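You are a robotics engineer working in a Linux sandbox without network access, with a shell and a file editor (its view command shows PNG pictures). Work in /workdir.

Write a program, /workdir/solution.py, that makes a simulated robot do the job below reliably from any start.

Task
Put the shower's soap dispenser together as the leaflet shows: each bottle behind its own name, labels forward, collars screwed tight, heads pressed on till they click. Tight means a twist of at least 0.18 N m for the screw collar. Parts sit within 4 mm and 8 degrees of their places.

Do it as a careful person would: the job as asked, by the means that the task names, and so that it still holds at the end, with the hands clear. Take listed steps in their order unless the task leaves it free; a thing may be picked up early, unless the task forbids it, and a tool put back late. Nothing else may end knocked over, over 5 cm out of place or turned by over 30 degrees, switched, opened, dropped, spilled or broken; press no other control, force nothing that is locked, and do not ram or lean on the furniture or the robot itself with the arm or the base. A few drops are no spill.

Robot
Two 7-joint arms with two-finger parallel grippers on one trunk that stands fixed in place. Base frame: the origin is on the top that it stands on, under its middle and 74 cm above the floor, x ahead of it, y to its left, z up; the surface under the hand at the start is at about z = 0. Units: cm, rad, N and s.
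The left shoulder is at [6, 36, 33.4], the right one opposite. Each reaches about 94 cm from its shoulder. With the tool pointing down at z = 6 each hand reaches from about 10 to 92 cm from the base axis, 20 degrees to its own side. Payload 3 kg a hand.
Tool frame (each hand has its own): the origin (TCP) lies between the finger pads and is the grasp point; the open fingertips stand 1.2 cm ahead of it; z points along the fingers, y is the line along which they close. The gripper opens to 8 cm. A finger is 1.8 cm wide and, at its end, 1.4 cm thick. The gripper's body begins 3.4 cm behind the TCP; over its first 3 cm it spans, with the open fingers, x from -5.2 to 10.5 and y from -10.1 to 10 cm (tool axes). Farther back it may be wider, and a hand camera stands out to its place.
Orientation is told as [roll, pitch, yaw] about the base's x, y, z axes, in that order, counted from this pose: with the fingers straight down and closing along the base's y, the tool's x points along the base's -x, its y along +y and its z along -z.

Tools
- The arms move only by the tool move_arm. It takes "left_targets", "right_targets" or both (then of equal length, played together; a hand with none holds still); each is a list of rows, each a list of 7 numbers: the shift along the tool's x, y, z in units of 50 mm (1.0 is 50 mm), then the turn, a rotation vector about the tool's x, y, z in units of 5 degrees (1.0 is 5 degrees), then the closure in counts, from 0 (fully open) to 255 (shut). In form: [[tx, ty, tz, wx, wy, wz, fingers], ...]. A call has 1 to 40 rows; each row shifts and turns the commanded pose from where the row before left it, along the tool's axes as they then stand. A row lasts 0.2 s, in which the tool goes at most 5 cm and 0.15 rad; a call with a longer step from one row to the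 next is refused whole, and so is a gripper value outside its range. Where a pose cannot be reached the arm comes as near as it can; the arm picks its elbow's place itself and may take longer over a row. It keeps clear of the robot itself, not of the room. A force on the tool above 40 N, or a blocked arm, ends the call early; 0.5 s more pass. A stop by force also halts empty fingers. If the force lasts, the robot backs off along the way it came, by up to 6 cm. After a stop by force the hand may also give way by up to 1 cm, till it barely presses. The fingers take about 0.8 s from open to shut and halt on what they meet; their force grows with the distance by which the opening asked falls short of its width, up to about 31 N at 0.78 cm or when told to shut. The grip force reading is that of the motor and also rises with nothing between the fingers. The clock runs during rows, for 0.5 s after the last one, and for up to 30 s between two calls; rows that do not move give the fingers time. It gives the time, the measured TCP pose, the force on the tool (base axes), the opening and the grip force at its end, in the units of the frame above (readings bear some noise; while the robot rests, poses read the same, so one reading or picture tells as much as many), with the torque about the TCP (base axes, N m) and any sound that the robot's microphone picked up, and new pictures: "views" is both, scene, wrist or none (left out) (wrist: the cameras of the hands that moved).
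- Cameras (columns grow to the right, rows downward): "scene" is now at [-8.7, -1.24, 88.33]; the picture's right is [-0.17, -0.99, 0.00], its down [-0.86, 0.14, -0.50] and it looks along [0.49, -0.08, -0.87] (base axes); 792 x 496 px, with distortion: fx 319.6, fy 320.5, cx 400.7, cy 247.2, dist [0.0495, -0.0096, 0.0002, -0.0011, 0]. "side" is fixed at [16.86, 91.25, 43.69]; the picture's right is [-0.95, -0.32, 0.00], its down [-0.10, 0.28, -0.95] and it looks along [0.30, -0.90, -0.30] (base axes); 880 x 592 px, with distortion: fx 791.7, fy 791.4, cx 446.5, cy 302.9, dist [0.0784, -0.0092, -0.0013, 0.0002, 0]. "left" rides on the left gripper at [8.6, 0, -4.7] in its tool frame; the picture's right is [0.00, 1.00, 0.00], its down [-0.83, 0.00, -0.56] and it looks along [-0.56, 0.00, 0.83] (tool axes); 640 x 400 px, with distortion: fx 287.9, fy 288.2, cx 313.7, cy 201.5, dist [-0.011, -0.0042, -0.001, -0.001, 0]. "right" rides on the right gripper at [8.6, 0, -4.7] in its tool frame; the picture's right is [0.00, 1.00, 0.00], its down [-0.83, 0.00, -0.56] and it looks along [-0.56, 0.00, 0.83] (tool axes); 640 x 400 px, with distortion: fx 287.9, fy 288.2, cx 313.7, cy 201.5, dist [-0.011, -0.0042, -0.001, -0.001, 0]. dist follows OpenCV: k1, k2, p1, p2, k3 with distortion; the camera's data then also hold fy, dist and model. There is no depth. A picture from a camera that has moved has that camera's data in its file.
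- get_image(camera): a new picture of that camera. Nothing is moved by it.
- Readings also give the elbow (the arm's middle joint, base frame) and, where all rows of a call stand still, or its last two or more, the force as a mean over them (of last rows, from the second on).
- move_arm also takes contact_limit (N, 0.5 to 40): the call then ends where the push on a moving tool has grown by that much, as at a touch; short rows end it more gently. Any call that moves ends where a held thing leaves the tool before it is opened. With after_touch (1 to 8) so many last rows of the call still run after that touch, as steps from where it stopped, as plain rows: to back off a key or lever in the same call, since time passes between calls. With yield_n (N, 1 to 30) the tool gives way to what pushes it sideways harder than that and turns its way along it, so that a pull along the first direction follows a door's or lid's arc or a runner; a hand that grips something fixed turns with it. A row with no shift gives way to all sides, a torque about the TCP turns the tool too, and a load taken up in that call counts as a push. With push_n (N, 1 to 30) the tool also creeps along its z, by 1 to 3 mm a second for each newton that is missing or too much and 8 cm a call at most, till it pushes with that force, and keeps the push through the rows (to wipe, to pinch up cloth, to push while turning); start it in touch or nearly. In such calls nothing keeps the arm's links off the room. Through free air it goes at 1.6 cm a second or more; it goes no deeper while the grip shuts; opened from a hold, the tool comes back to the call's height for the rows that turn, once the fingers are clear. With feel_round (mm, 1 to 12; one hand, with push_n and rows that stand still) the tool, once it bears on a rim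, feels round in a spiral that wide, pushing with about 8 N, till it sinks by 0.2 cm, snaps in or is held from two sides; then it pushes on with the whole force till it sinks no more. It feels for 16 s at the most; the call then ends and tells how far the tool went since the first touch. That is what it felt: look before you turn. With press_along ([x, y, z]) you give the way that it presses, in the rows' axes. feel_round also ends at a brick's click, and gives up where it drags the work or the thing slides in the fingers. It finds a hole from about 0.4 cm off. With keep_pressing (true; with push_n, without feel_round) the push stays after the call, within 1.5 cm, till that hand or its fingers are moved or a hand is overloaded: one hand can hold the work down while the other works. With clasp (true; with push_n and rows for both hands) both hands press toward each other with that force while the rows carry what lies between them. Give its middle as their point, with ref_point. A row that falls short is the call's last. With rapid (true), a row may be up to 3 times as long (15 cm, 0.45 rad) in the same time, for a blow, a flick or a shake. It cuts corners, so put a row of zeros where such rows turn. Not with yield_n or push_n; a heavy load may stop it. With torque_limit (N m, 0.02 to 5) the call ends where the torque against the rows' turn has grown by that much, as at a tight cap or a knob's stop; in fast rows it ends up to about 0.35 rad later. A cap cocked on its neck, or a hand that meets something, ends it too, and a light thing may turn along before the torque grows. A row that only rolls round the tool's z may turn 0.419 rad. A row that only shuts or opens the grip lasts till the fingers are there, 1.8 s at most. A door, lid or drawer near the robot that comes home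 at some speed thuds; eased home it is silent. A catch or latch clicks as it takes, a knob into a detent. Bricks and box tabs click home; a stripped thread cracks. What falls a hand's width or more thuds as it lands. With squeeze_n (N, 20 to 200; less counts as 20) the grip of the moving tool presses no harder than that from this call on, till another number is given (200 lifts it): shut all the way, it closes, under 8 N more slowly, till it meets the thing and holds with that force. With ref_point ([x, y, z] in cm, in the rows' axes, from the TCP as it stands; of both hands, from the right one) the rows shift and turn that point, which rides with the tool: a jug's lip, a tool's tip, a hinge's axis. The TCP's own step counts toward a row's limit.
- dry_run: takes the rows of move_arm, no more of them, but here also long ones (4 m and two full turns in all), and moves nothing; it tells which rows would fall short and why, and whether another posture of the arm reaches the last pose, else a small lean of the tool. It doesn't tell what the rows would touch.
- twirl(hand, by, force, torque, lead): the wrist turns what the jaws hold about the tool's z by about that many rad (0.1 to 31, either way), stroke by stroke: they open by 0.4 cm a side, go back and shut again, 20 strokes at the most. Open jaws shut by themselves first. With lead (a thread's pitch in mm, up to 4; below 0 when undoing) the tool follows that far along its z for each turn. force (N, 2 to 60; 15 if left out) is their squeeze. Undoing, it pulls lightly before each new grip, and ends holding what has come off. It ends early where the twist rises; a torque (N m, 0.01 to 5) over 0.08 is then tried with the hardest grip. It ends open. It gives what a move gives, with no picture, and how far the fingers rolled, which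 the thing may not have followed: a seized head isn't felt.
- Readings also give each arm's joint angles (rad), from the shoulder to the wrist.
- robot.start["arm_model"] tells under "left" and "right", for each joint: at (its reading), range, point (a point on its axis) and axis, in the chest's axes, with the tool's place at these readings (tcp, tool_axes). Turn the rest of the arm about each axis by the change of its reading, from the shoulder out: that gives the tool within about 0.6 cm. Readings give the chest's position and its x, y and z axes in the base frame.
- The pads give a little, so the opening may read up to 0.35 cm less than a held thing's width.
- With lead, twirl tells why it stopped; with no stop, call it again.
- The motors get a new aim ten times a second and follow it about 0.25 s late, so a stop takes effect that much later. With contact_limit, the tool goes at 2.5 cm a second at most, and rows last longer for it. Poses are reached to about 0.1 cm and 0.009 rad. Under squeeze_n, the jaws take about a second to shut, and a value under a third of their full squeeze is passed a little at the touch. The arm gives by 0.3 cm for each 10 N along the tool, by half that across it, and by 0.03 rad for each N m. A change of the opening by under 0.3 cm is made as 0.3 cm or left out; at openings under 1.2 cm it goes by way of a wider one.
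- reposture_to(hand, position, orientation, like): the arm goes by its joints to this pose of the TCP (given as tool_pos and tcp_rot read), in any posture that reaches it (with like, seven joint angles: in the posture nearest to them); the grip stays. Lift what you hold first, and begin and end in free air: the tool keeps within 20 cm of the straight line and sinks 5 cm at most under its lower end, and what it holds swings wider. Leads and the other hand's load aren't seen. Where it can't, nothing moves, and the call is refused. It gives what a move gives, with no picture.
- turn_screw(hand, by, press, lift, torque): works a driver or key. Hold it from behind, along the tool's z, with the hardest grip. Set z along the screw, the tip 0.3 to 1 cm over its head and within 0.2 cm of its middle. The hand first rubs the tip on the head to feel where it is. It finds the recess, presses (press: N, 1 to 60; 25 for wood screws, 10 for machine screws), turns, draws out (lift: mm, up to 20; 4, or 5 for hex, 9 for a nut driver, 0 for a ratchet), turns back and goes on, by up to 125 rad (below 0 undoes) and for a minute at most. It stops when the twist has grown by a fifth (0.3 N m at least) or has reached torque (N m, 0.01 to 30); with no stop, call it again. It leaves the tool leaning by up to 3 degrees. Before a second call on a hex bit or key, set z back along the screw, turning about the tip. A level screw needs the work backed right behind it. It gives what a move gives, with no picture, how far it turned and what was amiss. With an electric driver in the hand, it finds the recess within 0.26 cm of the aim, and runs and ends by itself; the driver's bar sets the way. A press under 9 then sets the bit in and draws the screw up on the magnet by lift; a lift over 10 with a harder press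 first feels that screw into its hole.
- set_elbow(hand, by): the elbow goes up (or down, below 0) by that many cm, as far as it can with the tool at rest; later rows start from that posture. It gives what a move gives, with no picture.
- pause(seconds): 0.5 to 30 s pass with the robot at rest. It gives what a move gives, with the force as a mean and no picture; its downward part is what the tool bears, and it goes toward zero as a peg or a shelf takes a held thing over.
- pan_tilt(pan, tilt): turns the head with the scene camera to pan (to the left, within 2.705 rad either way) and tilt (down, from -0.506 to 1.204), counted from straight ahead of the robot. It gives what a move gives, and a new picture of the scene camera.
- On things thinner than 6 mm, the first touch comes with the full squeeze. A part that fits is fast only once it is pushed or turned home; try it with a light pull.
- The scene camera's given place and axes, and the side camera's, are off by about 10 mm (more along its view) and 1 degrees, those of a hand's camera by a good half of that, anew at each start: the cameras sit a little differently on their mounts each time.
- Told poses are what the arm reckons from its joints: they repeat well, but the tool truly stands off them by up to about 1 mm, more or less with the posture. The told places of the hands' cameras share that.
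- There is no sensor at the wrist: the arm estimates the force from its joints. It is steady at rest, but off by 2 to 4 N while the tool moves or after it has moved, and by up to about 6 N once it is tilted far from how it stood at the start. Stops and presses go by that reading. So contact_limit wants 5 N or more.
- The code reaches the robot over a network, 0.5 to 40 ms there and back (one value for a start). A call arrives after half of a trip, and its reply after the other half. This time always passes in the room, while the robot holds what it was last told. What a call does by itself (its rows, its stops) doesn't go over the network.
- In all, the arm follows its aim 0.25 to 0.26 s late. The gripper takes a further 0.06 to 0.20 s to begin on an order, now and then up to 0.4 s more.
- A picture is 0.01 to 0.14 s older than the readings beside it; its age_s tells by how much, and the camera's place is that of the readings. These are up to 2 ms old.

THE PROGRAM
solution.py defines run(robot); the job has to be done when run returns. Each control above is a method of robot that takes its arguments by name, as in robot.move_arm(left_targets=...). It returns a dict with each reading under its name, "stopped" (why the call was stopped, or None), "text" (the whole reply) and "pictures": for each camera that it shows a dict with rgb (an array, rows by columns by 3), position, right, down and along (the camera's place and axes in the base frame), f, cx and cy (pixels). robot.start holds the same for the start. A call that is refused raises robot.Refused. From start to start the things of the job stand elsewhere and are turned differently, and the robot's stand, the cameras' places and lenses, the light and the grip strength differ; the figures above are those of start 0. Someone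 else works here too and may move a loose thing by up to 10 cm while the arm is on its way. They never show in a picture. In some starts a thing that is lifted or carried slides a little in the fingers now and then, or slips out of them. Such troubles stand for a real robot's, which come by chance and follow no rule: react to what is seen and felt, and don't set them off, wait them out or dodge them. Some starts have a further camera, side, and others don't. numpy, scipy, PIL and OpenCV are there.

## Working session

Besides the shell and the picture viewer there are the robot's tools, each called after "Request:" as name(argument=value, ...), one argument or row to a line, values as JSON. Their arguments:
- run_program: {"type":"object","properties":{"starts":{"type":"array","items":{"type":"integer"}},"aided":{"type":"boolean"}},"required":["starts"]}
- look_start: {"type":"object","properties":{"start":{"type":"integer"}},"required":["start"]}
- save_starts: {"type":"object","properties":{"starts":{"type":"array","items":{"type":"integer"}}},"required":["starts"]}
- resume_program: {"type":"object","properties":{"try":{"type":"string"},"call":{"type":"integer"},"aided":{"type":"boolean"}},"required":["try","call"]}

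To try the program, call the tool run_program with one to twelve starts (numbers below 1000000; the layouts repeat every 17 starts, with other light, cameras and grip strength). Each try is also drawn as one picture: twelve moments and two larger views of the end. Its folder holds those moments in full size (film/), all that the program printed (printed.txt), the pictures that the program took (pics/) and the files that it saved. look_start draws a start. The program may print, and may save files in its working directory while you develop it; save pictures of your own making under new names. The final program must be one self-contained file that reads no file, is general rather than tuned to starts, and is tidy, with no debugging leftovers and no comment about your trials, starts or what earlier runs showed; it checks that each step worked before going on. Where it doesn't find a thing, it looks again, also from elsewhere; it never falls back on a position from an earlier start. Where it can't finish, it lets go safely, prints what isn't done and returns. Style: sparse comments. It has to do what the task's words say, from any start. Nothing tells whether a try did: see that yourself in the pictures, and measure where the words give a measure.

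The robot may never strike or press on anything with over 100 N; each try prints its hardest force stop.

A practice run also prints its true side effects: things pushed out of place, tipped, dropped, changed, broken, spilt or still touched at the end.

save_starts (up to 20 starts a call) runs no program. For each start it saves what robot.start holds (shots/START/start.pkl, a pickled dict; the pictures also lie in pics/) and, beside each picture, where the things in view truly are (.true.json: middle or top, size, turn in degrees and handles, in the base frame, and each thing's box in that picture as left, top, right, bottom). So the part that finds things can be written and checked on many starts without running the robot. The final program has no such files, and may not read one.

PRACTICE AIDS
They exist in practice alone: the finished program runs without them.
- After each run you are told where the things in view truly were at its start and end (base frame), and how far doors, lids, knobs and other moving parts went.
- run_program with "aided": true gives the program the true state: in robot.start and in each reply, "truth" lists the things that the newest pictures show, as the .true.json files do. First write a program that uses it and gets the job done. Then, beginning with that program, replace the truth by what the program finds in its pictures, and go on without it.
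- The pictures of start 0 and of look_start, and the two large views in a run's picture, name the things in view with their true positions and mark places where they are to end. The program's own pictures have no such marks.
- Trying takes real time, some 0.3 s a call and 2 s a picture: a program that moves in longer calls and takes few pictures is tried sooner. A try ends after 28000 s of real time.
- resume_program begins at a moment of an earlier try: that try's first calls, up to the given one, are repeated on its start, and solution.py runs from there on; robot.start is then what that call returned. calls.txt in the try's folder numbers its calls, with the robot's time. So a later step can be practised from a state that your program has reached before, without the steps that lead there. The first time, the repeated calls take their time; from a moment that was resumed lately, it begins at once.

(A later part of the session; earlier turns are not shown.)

```bash
cd /workdir && ls && wc -l dev/[a-e]_*.py && cat mk.sh && cat dev/a_model.py dev/b_motion.py
```

```text
__pycache__
build.sh
dev
m.py
mk.sh
pics
runs
shots
solution.py
start0
sum.sh
v
  332 dev/a_model.py
  424 dev/b_motion.py
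  238 dev/c_vision.py
  252 dev/d_scene.py
  367 dev/e_job.py
 1613 total
#!/bin/bash
# mk.sh [wrap args] = with logging wrapper; mk.sh final = clean
cd /workdir
cat dev/[a-e]_*.py > solution.py
if [ "$1" != final ]; then printf "\n\nimport sys; sys.path.insert(0,'/workdir/dev')\nimport dbg\nrun = dbg.wrap(globals(), $1)\n" >> solution.py; fi
python -m py_compile solution.py && wc -l solution.py
"""Puts the shower's soap dispenser together: tray, bottles, dip pumps, collars, heads."""
from collections import namedtuple
from functools import cache
from itertools import permutations, product

import cv2
import numpy as np
from scipy.ndimage import maximum_filter
from scipy.spatial.transform import Rotation

# ---------------------------------------------------------------- poses (cm, degrees)

DOWN = np.diag([-1.0, 1.0, -1.0, 1.0])
UP = np.array([0.0, 0.0, 1.0])


def frame(x=0.0, y=0.0, z=0.0, yaw=0.0, pitch=0.0, roll=0.0):
    T = np.eye(4)
    T[:3, :3] = Rotation.from_euler("xyz", [roll, pitch, yaw], degrees=True).as_matrix()
    T[:3, 3] = x, y, z
    return T


def pointing(x, y, z, yaw=0.0, lean=0.0):
    """Tool pose with the fingers down, leaning about their closing line away from the camera."""
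    return frame(x, y, z, yaw) @ DOWN @ frame(pitch=lean)


def twist(v):
    T = np.eye(4)
    T[:3, :3] = Rotation.from_rotvec(v[3:]).as_matrix()
    T[:3, 3] = v[:3]
    return T


def shifted(T, by):
    T = np.array(T)
    T[..., :3, 3] += by
    return T


def raised(T, dz):
    return shifted(T, dz * UP)


def carry(T, points):
    return points @ T[:3, :3].T + T[:3, 3]


def carry_all(poses, points):
    return np.asarray(points) @ poses[:, :3, :3].transpose(0, 2, 1) + poses[:, None, :3, 3]


def inv(T):
    return np.linalg.inv(T)


def yaw_of(T):
    return np.degrees(np.arctan2(T[1, 0], T[0, 0]))


def tilt_of(T):
    return np.degrees(np.arccos(np.clip(T[2, 2], -1, 1)))


def apart(A, B):
    """Distance and angle between two poses."""
    turn = Rotation.from_matrix(A[:3, :3].T @ B[:3, :3]).magnitude()
    return np.linalg.norm(A[:3, 3] - B[:3, 3]), np.degrees(turn)


def between(A, B, step):
    distance, angle = apart(A, B)
    parts = np.linspace(0, 1, max(int(np.ceil(max(distance / step, angle / 7.0))), 1) + 1)
    turn = Rotation.from_matrix(A[:3, :3].T @ B[:3, :3]).as_rotvec()
    return np.array([shifted(A @ twist(np.r_[0, 0, 0, f * turn]), f * (B - A)[:3, 3]) for f in parts])


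def unit(v):
    return v / np.maximum(np.linalg.norm(v, axis=-1, keepdims=True), 1e-9)


# ---------------------------------------------------------------- shapes

# A tint weighs the logs of red, green, blue, the least and the most of them, so that a shape stands out.
PALE, DULL, BLACK = (0, 0, 0, 1.0, -0.6), (0, 0, 0, -1.0, 0.6), (0, 0, 0, 0.45, -1.0)
DARK, WOOD = (-0.33, -0.34, -0.33, 0, 0), (0, 2.3, -1.8, 0, 0)
COLOURS = {"green": (-0.7, 1.0, -0.3, 0, 0), "orange": (0.7, 0, -0.7, 0, 0), "blue": (-0.8, 0, 0.8, 0, 0)}


class Block:
    """A box with rounded upright edges and bevelled faces, or with no height a mark on a face.

    It shows only within that range, and if lying is given, only when the thing does or does not lie on its side."""

    def __init__(self, sx, sy, z0, z1, tint=None, x=0.0, y=0.0, radius=0.0, bevel=0.0, base=None, within=99.0, lying=None):
        self.half = np.array([sx, sy, z1 - z0]) / 2
        self.pose = (np.eye(4) if base is None else base) @ frame(x, y, (z0 + z1) / 2)
        self.radius, self.tint, self.solid, self.within, self.lying = radius, tint, z1 > z0, within, lying
        angles = np.radians(np.arange(5.625, 360, 11.25))
        rim = np.c_[np.cos(angles), np.sin(angles)]
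        rings = []
        for inset, z in ((bevel, self.half[2]), (0.0, self.half[2] - bevel)):
            r = max(radius - inset, 0.0)
            ring = np.sign(rim) * (self.half[:2] - inset - r) + r * rim
            rings += [np.c_[ring, np.full(len(ring), side * z)] for side in (1, -1)]
        self.corners = carry(self.pose, np.unique(np.vstack(rings).round(4), axis=0))

    def distance(self, T, points):
        d = np.abs(carry(inv(T @ self.pose), points)) - self.half
        x, y = d[..., 0] + self.radius, d[..., 1] + self.radius
        flat = np.hypot(np.maximum(x, 0), np.maximum(y, 0)) + np.minimum(np.maximum(x, y), 0) - self.radius
        z = d[..., 2]
        return np.hypot(np.maximum(flat, 0), np.maximum(z, 0)) + np.minimum(np.maximum(flat, z), 0)

    def hides(self, T, points, eye, margin):
        back, rays = inv(T @ self.pose), unit(eye - points)
        start, way = carry(back, points), rays @ back[:3, :3].T + 1e-9
        a, b = (-self.half - margin - start) / way, (self.half + margin - start) / way
        enter, leave = np.maximum(np.minimum(a, b).max(1), 0.45 + margin), np.maximum(a, b).min(1)
        hit = (enter < leave) & (enter < np.linalg.norm(eye - points, axis=1))
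        if self.radius > 0.4 and hit.any():
            along = np.linspace(enter[hit], leave[hit], 7)[..., None]
            hit[hit] = self.distance(T, points[hit] + along * rays[hit]).min(0) < margin
        return hit

    def skin(self, step=1.5):
        axes = [np.linspace(-h, h, int(np.ceil(2 * h / step)) + 1) for h in self.half]
        grid = np.stack(np.meshgrid(*axes), -1).reshape(-1, 3)
        return carry(self.pose, grid[(np.abs(grid) > self.half - 1e-6).any(1)])


def disc(diameter, z0, z1, tint=None, **more):
    return Block(diameter, diameter, z0, z1, tint, radius=diameter / 2, **more)


def bottle_shape(tint):
    return [Block(5.0, 5.0, 0.0, 10.4, tint, radius=0.35, bevel=0.25), disc(2.36, 10.4, 12.2, tint),
            disc(1.7, 12.2, 12.2, DARK)]


def label_shape(tint):
    return [Block(3.92, 5.16, 0.0, 0.0, (*np.negative(tint[:3]), 0.3, 0), base=frame(y=-2.5, z=6.38, roll=90))]


# Each thing's front is its -y side.
WELLS = [(-7.8, 2.81), (0.0, 2.81), (7.8, 2.81)]
SLOT_Y = -3.42
BOARD, UNDERSIDE = frame(y=-9.2, z=0.1, roll=60), frame(roll=180)
SHAPES = {
    "caddy": [Block(24.0, 13.0, 0.0, 3.6, PALE, radius=0.33, bevel=0.12), Block(20.2, 4.03, 3.55, 3.55, DARK, y=SLOT_Y)]
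    + [Block(5.15, 5.15, 3.5, 3.5, DARK, x, y) for x, y in WELLS],
    "tray": [Block(20.0, 3.8, 0.0, 2.1, BLACK, radius=0.4, bevel=0.13), Block(19.5, 3.3, 2.05, 2.05, DARK, within=17.0)],
    "pump": [disc(0.55, -10.8, -3.0, PALE), disc(1.4, -2.6, 0.0, PALE), disc(2.3, 0.0, 0.2, PALE),
             disc(1.28, 0.2, 1.3, PALE), disc(1.12, 1.3, 3.25, PALE), disc(0.62, 3.25, 4.0, PALE)],
    "collar": [disc(3.35, 0.0, 1.9, PALE, lying=True), disc(3.32, 1.9, 1.9, PALE, lying=False),
               disc(1.4, 1.9, 1.9, DULL, lying=False), disc(3.32, 0.0, 0.0, PALE, base=UNDERSIDE, lying=False),
               disc(2.65, 0.0, 0.0, DULL, base=UNDERSIDE, lying=False), disc(2.65, 0.0, 0.0, DARK, base=UNDERSIDE, lying=True)],
    "head": [disc(2.16, 0.0, 2.08, BLACK, bevel=0.08), Block(0.6, 3.1, 1.47, 2.02, BLACK, y=-2.5, radius=0.25, bevel=0.17),
             disc(0.55, 1.05, 1.7, y=-3.85)],
    "stand": [Block(20.0, 4.4, 11.4, 12.2, WOOD), Block(20.0, 8.0, 0.0, 1.0, WOOD),
              Block(1.0, 4.4, 1.0, 11.4, x=-9.5), Block(1.0, 4.4, 1.0, 11.4, x=9.5)],
    "leaflet": [Block(42.0, 30.2, -0.3, 0.3, PALE, y=15.1, base=BOARD), Block(42.0, 19.3, 0.0, 0.4),
                Block(34.0, 9.0, 0.0, 16.0, y=4.8)],
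}
TILTS = {"bottle": (0, 25, 45, 68, 90, 110), "pump": (40, 65, 85, 105), "tray": (0, 90, 180),
         "collar": (0, 45, 90, 180, 225, 270), "head": (0, 180)}
CADDY_TOP, HOLES = 3.6, [frame(x, 0.0, 12.2) for x in (-6.0, 0.0, 6.0)]
TRAY_Z, BOTTLE_Z, PUMP_Z = 2.8, 1.0, 13.2
COLLAR_START, COLLAR_END, THREAD_LEAD = 12.7, 11.75, 0.3
HEAD_START, HEAD_END = 17.0, 16.45

TABLE = (-4.0, 77.0, -62.0, 58.0)
FIXTURES = [disc(9.6, 0, 8), Block(22, 6, 7, 11, x=-3.5), Block(14, 6, 11, 95, x=-5), Block(20, 400, 0, 200, x=95)]
for side in (36, -36):
    FIXTURES += [disc(14, 0, 12, x=6, y=side), disc(12.6, 12, 39, x=6, y=side), Block(20, 19.5, 0, 2.5, x=-2, y=side),
                 Block(16, 16, 0, 12, x=-2, y=side)]

PALM = [Block(5.6, 20.2, -10.5, -3.5), Block(2.6, 4.4, -9.0, -3.9, x=-3.9), Block(3.8, 3.6, -7.6, -3.4, x=8.7),
        Block(5.0, 2.0, -10.5, -6.0, x=5.0), Block(2.0, 7.0, -13.5, -10.5, y=7.0), Block(2.0, 7.0, -13.5, -10.5, y=-7.0)]
PALM_SKIN = np.vstack([block.skin(1.4) for block in PALM])


def fingers(width):
    return [Block(sx, sy, z0, z1, y=side * (width / 2 + gap + sy / 2)) for side in (1, -1)
            for sx, sy, gap, z0, z1 in ((1.8, 1.45, 0.0, -0.9, 1.2), (2.1, 2.0, 0.5, -3.5, -0.9))]


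class Thing:
    """A thing rides with its base (the caddy, the stand or an arm), if it has one. With no pose, it is lost."""

    def __init__(self, kind, colour=None):
        self.kind, self.colour, self.base, self.place, self.haunts = kind, colour, None, None, []
        self.shape = {"bottle": bottle_shape, "label": label_shape}[kind](COLOURS[colour]) if colour else SHAPES[kind]
        self.name = f"{colour} {kind}" if colour else kind
        self.corners = np.vstack([block.corners for block in self.shape])
        self.skin = np.vstack([block.skin() for block in self.shape if block.solid] or [self.corners])

    @property
    def pose(self):
        if self.base is None or self.place is None:
            return self.place
        return None if self.base.pose is None else self.base.pose @ self.place

    @property
    def fallen(self):
        return bool(tilt_of(self.pose) > 12)

    def set(self, pose, base=None):
        self.base, self.place = base, pose if base is None else inv(base.pose) @ pose

    def pivot(self, pose):
        """A level frame to turn the thing about."""
        return frame(*(carry(pose, self.shape[0].pose[:3, 3]) if tilt_of(pose) > 1 else pose[:3, 3]))

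    def floor(self, pose):
        return carry(pose, self.corners)[:, 2].min()

    def resting(self, turn):
        """Its pose when it touches the table at the origin, turned so."""
        middle = (self.corners.min(0) + self.corners.max(0)) / 2
        return shifted(turn, -carry(turn, middle) * [1, 1, 0] - self.floor(turn) * UP)

    def lies(self):
        """The ways in which it may come to rest on the table, or lean on something."""
        turns = [frame(roll=tilt) for tilt in TILTS.get(self.kind, [0])]
        turns += [frame(pitch=side * 90) @ frame(yaw=side * 11) for side in (1, -1) if self.kind == "head"]
        return [self.resting(turn) for turn in turns]

    def solids(self):
        pose = self.pose
        return [] if pose is None else [(block, pose) for block in self.shape if block.solid]


def clearance(points, radii, solids):
    """The least gap between each set of balls (sets, balls, 3) and the solids."""
    least = np.full(len(points), 99.0)
    low, high = points.min(1) - 12, points.max(1) + 12
    for block, T in solids:
        corners = carry(T, block.corners)
        near = ((low < corners.max(0)) & (high > corners.min(0))).all(1)
        if near.any():
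            least[near] = np.minimum(least[near], (block.distance(T, points[near]) - radii).min(1))
    return least


def hidden(points, eye, solids, margin=0.1):
    out = np.zeros(len(points), bool)
    for block, T in solids:
        out |= block.hides(T, points, eye, margin)
    return out


# ---------------------------------------------------------------- kinematics

class Chain:
    """An arm's joints, from the robot's own arm model."""

    def __init__(self, start, name):
        model = start["arm_model"][name]
        chest = np.eye(4)
        chest[:3, :3], chest[:3, 3] = np.array(start["chest axes"]).T, start["chest position"]
        self.at = np.array(model["at"])
        self.low, self.high = np.array(model["range"]).T
        self.points = carry(chest, np.array(model["point"]))
        self.axes = unit(np.array(model["axis"]) @ chest[:3, :3].T)
        self.tool = np.eye(4)
        self.tool[:3, :3] = Rotation.from_matrix(np.array(model["tool_axes"]).T).as_matrix()
        self.tool[:3, 3] = model["tcp"]
        self.tool = chest @ self.tool
        self.cross = np.cross(self.axes[:, None], np.eye(3)).transpose(0, 2, 1)

    def forward(self, q):
        turn = (q - self.at)[..., None, None]
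        spins = np.eye(3) + np.sin(turn) * self.cross + (1 - np.cos(turn)) * (self.cross @ self.cross)
        R, t = np.broadcast_to(np.eye(3), (len(q), 3, 3)), np.zeros((len(q), 3))
        points, axes = [], []
        for j in range(7):
            points.append(R @ self.points[j] + t)
            axes.append(R @ self.axes[j])
            R = R @ spins[:, j]
            t = points[-1] - R @ self.points[j]
        tool = np.tile(np.eye(4), (len(q), 1, 1))
        tool[:, :3, :3], tool[:, :3, 3] = R @ self.tool[:3, :3], R @ self.tool[:3, 3] + t
        return np.stack(points, 1), np.stack(axes, 1), tool

    def guess(self, goals, swivel=0.0, wrist=0.0):
        way = goals[:, :3, 3] - 12 * goals[:, :3, 2] - self.points[0]
        q = np.tile([0.0, 0.2, swivel, 2.7 if wrist else 2.2, wrist, 0.3 if wrist else 0.85, 0.0], (len(goals), 1))
        q[:, 0] = np.arctan2(way[:, 1], way[:, 0]) * np.sign(self.axes[0, 2]) - swivel
        _, axes, tool = self.forward(q)
        have, want = tool[:, :3, 1], goals[:, :3, 1]
        roll = np.arctan2((np.cross(have, want) * axes[:, 6]).sum(1), (have * want).sum(1))
        middle = (self.low[6] + self.high[6]) / 2
        q[:, 6] = middle + (roll - middle + np.pi) % (2 * np.pi) - np.pi
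        return q

    def solve(self, goals, seed, rounds=24):
        """Postures near the seed that reach the goals, and their strain (infinite if out of reach)."""
        q = np.array(np.broadcast_to(seed, (len(goals), 7)))
        ease = np.array([0.0, 0.0, 0.4, 0.0, 0.3, 0.0, 0.0])
        for _ in range(rounds):
            points, axes, tool = self.forward(q)
            turn = Rotation.from_matrix(goals[:, :3, :3] @ tool[:, :3, :3].transpose(0, 2, 1)).as_rotvec()
            error = np.c_[goals[:, :3, 3] - tool[:, :3, 3], 30 * turn]
            J = np.concatenate([np.cross(axes, tool[:, None, :3, 3] - points), 30 * axes], 2)
            over = q - np.clip(q, self.low + 0.22, self.high - 0.22)
            stiff = 12.0 * (over != 0)
            H = J @ J.transpose(0, 2, 1) + (ease + stiff + 1.5)[..., None] * np.eye(7)
            step = np.linalg.solve(H, J @ error[..., None] - (ease * q + stiff * over)[..., None])[..., 0]
            q = q + step / np.maximum(1, np.abs(step).max(1, keepdims=True) / 0.35)
        spare = np.minimum(q - self.low, self.high - q).min(1)
        strain = 0.5 * (q[:, 2] ** 2 + q[:, 4] ** 2) + 40 * np.maximum(0.3 - spare, 0) ** 2
        strain += 6 * np.maximum(0.95 - q[:, 3], 0) + 25 * np.clip(0.4 - q[:, 5], 0, 0.6) ** 2
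        good = (np.linalg.norm(error, axis=1) < 0.25) & (spare > 0.05) & (q[:, 3] > 0.62)
        return q, np.where(good, strain, np.inf)
< truncated lines 343-520 >
...se(thing)
            self.grip(self.load_width + RELEASE)
            raise Slipped(f"the {thing.name} has slipped out of the {self.name} hand")

    def line(self, goal, step=4.0, **options):
        rows = self.rows(between(self.pose, goal, step))
        for first in range(0, len(rows), 40):
            reply = self.send(rows[first:first + 40], **options)
            if reply["stopped"]:
                break
        return self.arrive(goal, reply)

    def rise(self, height, step=3.0):
        return self.line(raised(self.pose, height), step)

    def lower(self, depth, step=0.5):
        """Go down gently; True if nothing was met."""
        return self.line(raised(self.pose, -depth), step, contact_limit=TOUCH)

    def push(self, depth):
        """Aim that much lower, whatever is met."""
        self.check_load(self.send(self.rows(between(self.pose, raised(self.pose, -depth), 0.2))))

    def can_reach(self, *goals):
        rows = [row for a, b in zip((self.pose, *goals), goals) for row in self.rows(between(a, b, 4.0))]
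        if len(rows) > 40:
            rows = self.rows(np.array([self.pose, *goals]))
        return "fall short" not in self.rig.call("dry_run", **{f"{self.name}_targets": rows})["text"]

    def grip(self, width):
        self.closure = int(round(np.clip(255 * (1 - width / 8.0), 0, 255)))
        self.send(self.still(1))

    def route(self, goal, posture, lowest):
        """The lowest clear way: straight up, across by the joints, straight down."""
        solids, other, routes = self.rig.obstacles(self.load), self.rig.other(self).joints, []
        for height in [height for height in (0, 14, 18, 22, 26, 30, 35, 40, 46) if height >= lowest] + [52]:
            ends = np.array([self.aloft(self.pose, height), self.aloft(goal, height)])
            (first, last), strain = self.chain.solve(ends, np.array([self.joints, posture]))
            if ends[0, 2, 3] < self.pose[2, 3] + 0.3:
                first, strain[0] = self.joints, 0.0
            if np.isfinite(strain).all():
                legs = np.vstack([np.linspace(self.pose, ends[0], 7)[1:], np.linspace(goal, ends[1], 7)[1:]])
                seeds = np.vstack([np.linspace(self.joints, first, 7)[1:], np.linspace(posture, last, 7)[1:]])
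                swing = np.linspace(first, last, 31)
                parts = ((self.chain.forward(swing)[2], swing), (legs, self.chain.solve(legs, seeds, 6)[0]))
                gaps = [min(self.hand_gaps(tools, self.width, solids, True).min(), self.arm_gaps(q, solids, other).min() + 0.7)
                        for tools, q in parts]
                routes.append((min(gaps[0], 3.6 + 4 * min(gaps[1] - 0.5, 0)), height, ends, swing))
                if routes[-1][0] > 3.5:
                    break
        if not routes or max(route[0] for route in routes) < 0.8:
            raise Slipped(f"no clear way for the {self.name} arm")
        return max(routes, key=lambda route: route[0])[1:]

    def swing(self, postures, goal):
        """Follow the postures in stretches that are nearly straight, so that the arm takes no other way."""
        tools = self.chain.forward(postures)[2]
        places, middle = tools[:, :3, 3], len(postures) // 2
        bow = np.linalg.norm(places - np.linspace(places[0], places[-1], len(places)), axis=1).max()
        if middle > 3 and (bow > 15 or places[:, 2].min() < places[[0, -1], 2].min() - 3.5):
            return self.swing(postures[:middle + 1], tools[middle]) and self.swing(postures[middle:], goal)
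        turn = Rotation.from_matrix((goal @ DOWN)[:3, :3]).as_euler("xyz")
        try:
            reply = self.rig.call("reposture_to", hand=self.name, position=goal[:3, 3].tolist(),
                                  orientation=turn.tolist(), like=postures[-1].tolist())
        except self.rig.robot.Refused:
            return False
        return self.arrive(goal, reply)

    def back_off(self):
        """Go straight up till the hand, and what it holds, is clear of the things."""
        poses = np.array([raised(self.pose, height) for height in range(16)])
        gaps = self.hand_gaps(poses, self.width, self.rig.solids(self.load), True)
        height = np.minimum(gaps, 1.0).argmax()
        if height:
            self.rise(height, 1.5)

    def travel(self, goal, posture):
        self.rig.other(self).park()
        self.cross(goal, posture)

    def surface(self):
        """Come up from among things whose places are not known."""
        skin = np.vstack([PALM_SKIN, [0, 0, 1.5]] + ([carry(self.load.place, self.load.skin)] if self.load else []))
        lack = self.rig.unknown_height() + 3 - carry(self.pose, skin)[:, 2].min()
        if self.rig.unknown_height() and lack > 0:
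            self.line(self.aloft(self.pose, self.pose[2, 3] + lack), 3.0)

    def cross(self, goal, posture):
        """Where the arm will not swing across, it tries from higher up, and at last goes by a straight line."""
        self.surface()
        lowest = 0
        for last_try in (False, False, False, True):
            lowest, (first, last), postures = self.route(goal, posture, lowest)
            if apart(first, self.pose)[0] > 0.3 and not self.line(first):
                break
            if last_try or np.abs(postures[-1] - self.joints).max() < 0.25:
                there = self.can_reach(last) and self.line(last)
            elif np.abs(postures[0] - self.joints).max() > 0.7:
                continue
            else:
                there = self.swing(postures, last)
            if there and (apart(last, goal)[0] < 0.01 or self.line(goal, 3.0)):
                return
            lowest = self.pose[2, 3] + 6
        raise Slipped(f"the {self.name} hand did not get where it was to go")

    def visit(self, poses, extra=0.0):
        """Go to the easiest of these poses, if any can be had."""
        costs, postures = self.rate(poses, 8.0, self.rig.obstacles(self.load), least=2.0)
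        costs = costs + extra + 0.15 * np.abs(postures - self.joints).sum(1)
        for best in np.argsort(costs)[:3]:
            if np.isfinite(costs[best]):
                try:
                    self.travel(poses[best], postures[best])
                    return True
                except Slipped as trouble:
                    print(trouble)
        return False

    def park(self):
        if apart(self.pose, self.home)[0] > 8:
            self.cross(self.home, self.home_posture)


# ---------------------------------------------------------------- choosing a grasp

# How far a thing is lifted straight up when taken, and lowered straight down into its place.
LIFT = {"tray": 4.0, "bottle": 7.0, "pump": 13.0, "collar": 3.5, "head": 3.5}
ENTRY = {"tray": 2.6, "bottle": 4.4, "pump": 12.3, "collar": 5.8, "head": 1.8}
WIDEN, RELEASE, RETREAT, HOVER = 2.2, 1.0, 6.0, 15.0
ANY_TURN = range(0, 360, 15)
# The tilts at which a thing may be let go on the table. A small one tips the rest of the way by itself.
TIPPED = (0, 15, 30, 45, 90, 100, 110, 180)
STOPS = {"tray": (0,), "bottle": (0, 90), "pump": (85,), "collar": TIPPED, "head": TIPPED}
Grasps = namedtuple("Grasps", "tools widths costs alike firm leftover")
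Plan = namedtuple("Plan", "cost arm grasp width posture direct stop")


@cache
def grasps(kind, fallen):
    """Tool poses in the thing's frame. Those that hold it alike, by its symmetry, share a number.

    leftover is the tilt that remains when the hand has turned it as far as the table lets it."""
    if kind == "tray":
        groups = [([(x, 0, 2.3, 0), (-x, 0, 2.3, 180)], 3.8, cost) for x, cost in ((-3, 0), (-5, 1), (0, 4), (3, 5))]
    elif kind == "bottle":
        heights = (9.6, 8.0, 3.0) if fallen else (9.6, 10.3)
        groups = [([(0, 0, z, yaw)], 5.0, abs(z - 9.6)) for z in heights for yaw in (0, 90, 180, 270)]
    elif kind == "head":
        z = 1.1 if fallen else 1.5
        groups = [([(0, 0, z, 90 + off)], 2.15, abs(abs(off) - 15) / 40) for off in (0, 15, -15, 30, -30)]
        groups += [([(0, 0, z, 270 + off)], 2.15, 0.5 + abs(off) / 15) for off in (0, 15, -15, 30, -30)]
        groups += [([(0, -1.53, z + 0.2, yaw + off)], 5.2, 2 + abs(off) / 10) for off in (0, 10, -10) for yaw in (0, 180)]
    else:
        z, width = (2.4, 1.12) if kind == "pump" else (0.95 if fallen else 1.7, 3.35)
        groups = [([(0, 0, z, yaw) for yaw in ANY_TURN], width, 0.0)]
    leans, rows = range(-180, 180, 9) if fallen else (0, 15, 30, 45, -15, -30), []
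    for number, (lean, (spots, width, cost)) in enumerate(product(leans, groups)):
        for x, y, z, yaw in spots:
            leftover = max(0, lean - 58, -lean - min(18 + 5 * z, 58))
            strain = (min(abs(lean), 75) / (50 if fallen else 20 if lean > 0 else 12)) ** 2
            rows.append((pointing(x, y, z, yaw, lean), width, cost + strain, number, y == 0, leftover))
    return Grasps(*(np.array(column) for column in zip(*rows)))


def tools_at(thing, pose):
    """The grasps of the thing at that pose, lifted where the fingertips would meet what it rests on."""
    tools = pose @ grasps(thing.kind, thing.fallen).tools
    tips = tools[:, 2, 3] + 1.2 * tools[:, 2, 2] - 0.9 * np.abs(tools[:, 2, 0])
    return shifted(tools, np.clip(thing.floor(pose) + 0.28 - tips, 0, 0.9)[:, None] * UP)


class Planner:
    def __init__(self, rig):
        self.rig = rig

    def options(self, thing, pose, taking):
        """For each arm, the cost and the hovering posture of each grasp of the thing at that pose."""
        every, others, tools = grasps(thing.kind, thing.fallen), self.rig.solids(thing), tools_at(thing, pose)
        solids = others + [(block, pose) for block in thing.shape if block.solid]
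        rise, play = (LIFT[thing.kind], WIDEN) if taking else (max(ENTRY[thing.kind], RETREAT), RELEASE)
        skin, usable, found = carry(pose, thing.skin)[::3], (every.firm | taking) & (tools[:, 2, 2] < -0.45), []
        for arm in self.rig.arms:
            cost, postures = np.full(len(tools), np.inf), np.zeros((len(tools), 7))
            for width in set(every.widths[usable]):
                some = usable & (every.widths == width)
                cost[some], postures[some] = arm.rate(tools[some], width + play, solids, rise, HOVER)
            eyes = arm.aloft(raised(tools, rise), HOVER) if taking else raised(tools, ENTRY[thing.kind])
            for i in np.flatnonzero(np.isfinite(cost)):
                cost[i] += 3 * hidden(skin, (eyes[i] @ MOUNT)[:3, 3], others).mean() ** 2
            found.append((cost, postures))
        return found

    def match(self, thing, takes, puts, stop=None):
        """The best grasp for both taking and putting; stop is where the thing then stands, short of its goal."""
        every, plans = grasps(thing.kind, thing.fallen), []
        i, j = np.nonzero(every.alike[:, None] == every.alike)
        for arm, (take, first), (put, last) in zip(self.rig.arms, takes, puts):
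            total = (take + every.costs)[i] + put[j] + 0.12 * np.abs(first[i] - last[j]).sum(1)
            a, b = i[total.argmin()], j[total.argmin()]
            grasp = inv(thing.pose) @ tools_at(thing, thing.pose)[a]
            end = None if stop is None else stop @ every.tools[b] @ inv(every.tools[a])
            plans.append(Plan(total.min(), arm, grasp, every.widths[a], first[a], stop is None, end))
        return min(plans, key=lambda plan: plan.cost)

    def free_spots(self, thing):
        spots = np.array([(x, y, 2.0) for x in range(22, 60, 3) for y in range(-45, 46, 3)])
        room = clearance(spots[:, None], 0.0, self.rig.solids(thing)) - np.abs(thing.skin[:, :2]).max()
        merit = np.minimum(room, 11) - 0.12 * np.abs(spots[:, 1]) - 0.1 * np.abs(spots[:, 0] - 38)
        chosen = []
        for i in np.argsort(-merit):
            if room[i] > 2 and all(np.linalg.norm(spots[i, :2] - spot) > 9 for spot in chosen):
                chosen.append(spots[i, :2])
        return chosen[:6]

    def detour(self, thing, takes, puts=None):
        """The way to a free spot on the table, at the cost of going on from there to the goal, if there is one."""
        if thing.fallen:
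            ends = [(6 + grasps(thing.kind, True).leftover / 4, postures) for _, postures in takes]
            return self.match(thing, takes, ends)._replace(direct=False)
        plans = [self.match(thing, takes, takes)._replace(cost=np.inf)]
        for spot in self.free_spots(thing) * (thing.kind != "pump"):
            for yaw in range(0, {"tray": 180, "collar": 1}.get(thing.kind, 360), 60):
                stop = frame(*spot, 0.0, yaw)
                there = self.options(thing, stop, True)
                plan = self.match(thing, takes, there, stop)
                plans.append(plan._replace(cost=plan.cost + 2 + (self.match(thing, there, puts).cost if puts else 0)))
            if min(plan.cost for plan in plans) < (np.inf if puts else 9):
                break
        return min(plans, key=lambda plan: plan.cost)

    def plan(self, things, goal):
        """The easiest of these like things to take to the goal (with none: to stand on a free spot), and the way."""
        plans, tried = [], []
        for thing in sorted(things, key=lambda thing: thing.fallen):
            takes = self.options(thing, thing.pose, True)
            puts = None if goal is None else self.options(thing, goal, False)
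            plans.append((self.match(thing, takes, puts) if puts else self.detour(thing, takes), thing))
            tried.append((self.match(thing, takes, takes).cost, thing, takes, puts))
            if plans[-1][0].cost < 4.5:
                break
        _, thing, takes, puts = min(tried, key=lambda entry: entry[0])
        if puts and min(plan.cost for plan, _ in plans) > 10:
            plans.append((self.detour(thing, takes, puts), thing))
        plan, thing = min(plans, key=lambda entry: entry[0].cost)
        if not np.isfinite(plan.cost):
            self.rig.lose(thing)
            raise Slipped(f"no hand can take the {thing.name} from where it seems to be")
        return thing, plan

    def rests(self, thing, stop):
        """Poses on free spots at which the held thing may be let go, and their costs."""
        closing, skin = unit(inv(thing.place)[:3, 1] * [1, 1, 0]), np.vstack([PALM_SKIN, fingers(1.0)[0].corners])
        rests, solids = [(stop, -9.0)] * (stop is not None), self.rig.solids(thing)
        for tilt in {side * tilt for tilt in STOPS[thing.kind] for side in (1, -1)}:
            lie = thing.resting(twist(np.r_[0, 0, 0, np.radians(tilt) * closing]))
            drop = max(0.4 - carry(lie @ inv(thing.place), skin)[:, 2].min(), 0.0)
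            if drop < 1.5 and (lie @ inv(thing.place))[2, 2] < -0.4:
                rests += [(frame(*spot, drop, yaw) @ lie, abs(tilt) / 4 + 3 * drop + 0.5 * rank)
                          for rank, spot in enumerate(self.free_spots(thing)) for yaw in ANY_TURN[::2]]
        return [(pose, cost) for pose, cost in rests if clearance(carry(pose, thing.skin)[None], 0.0, solids)[0] > 1]
```

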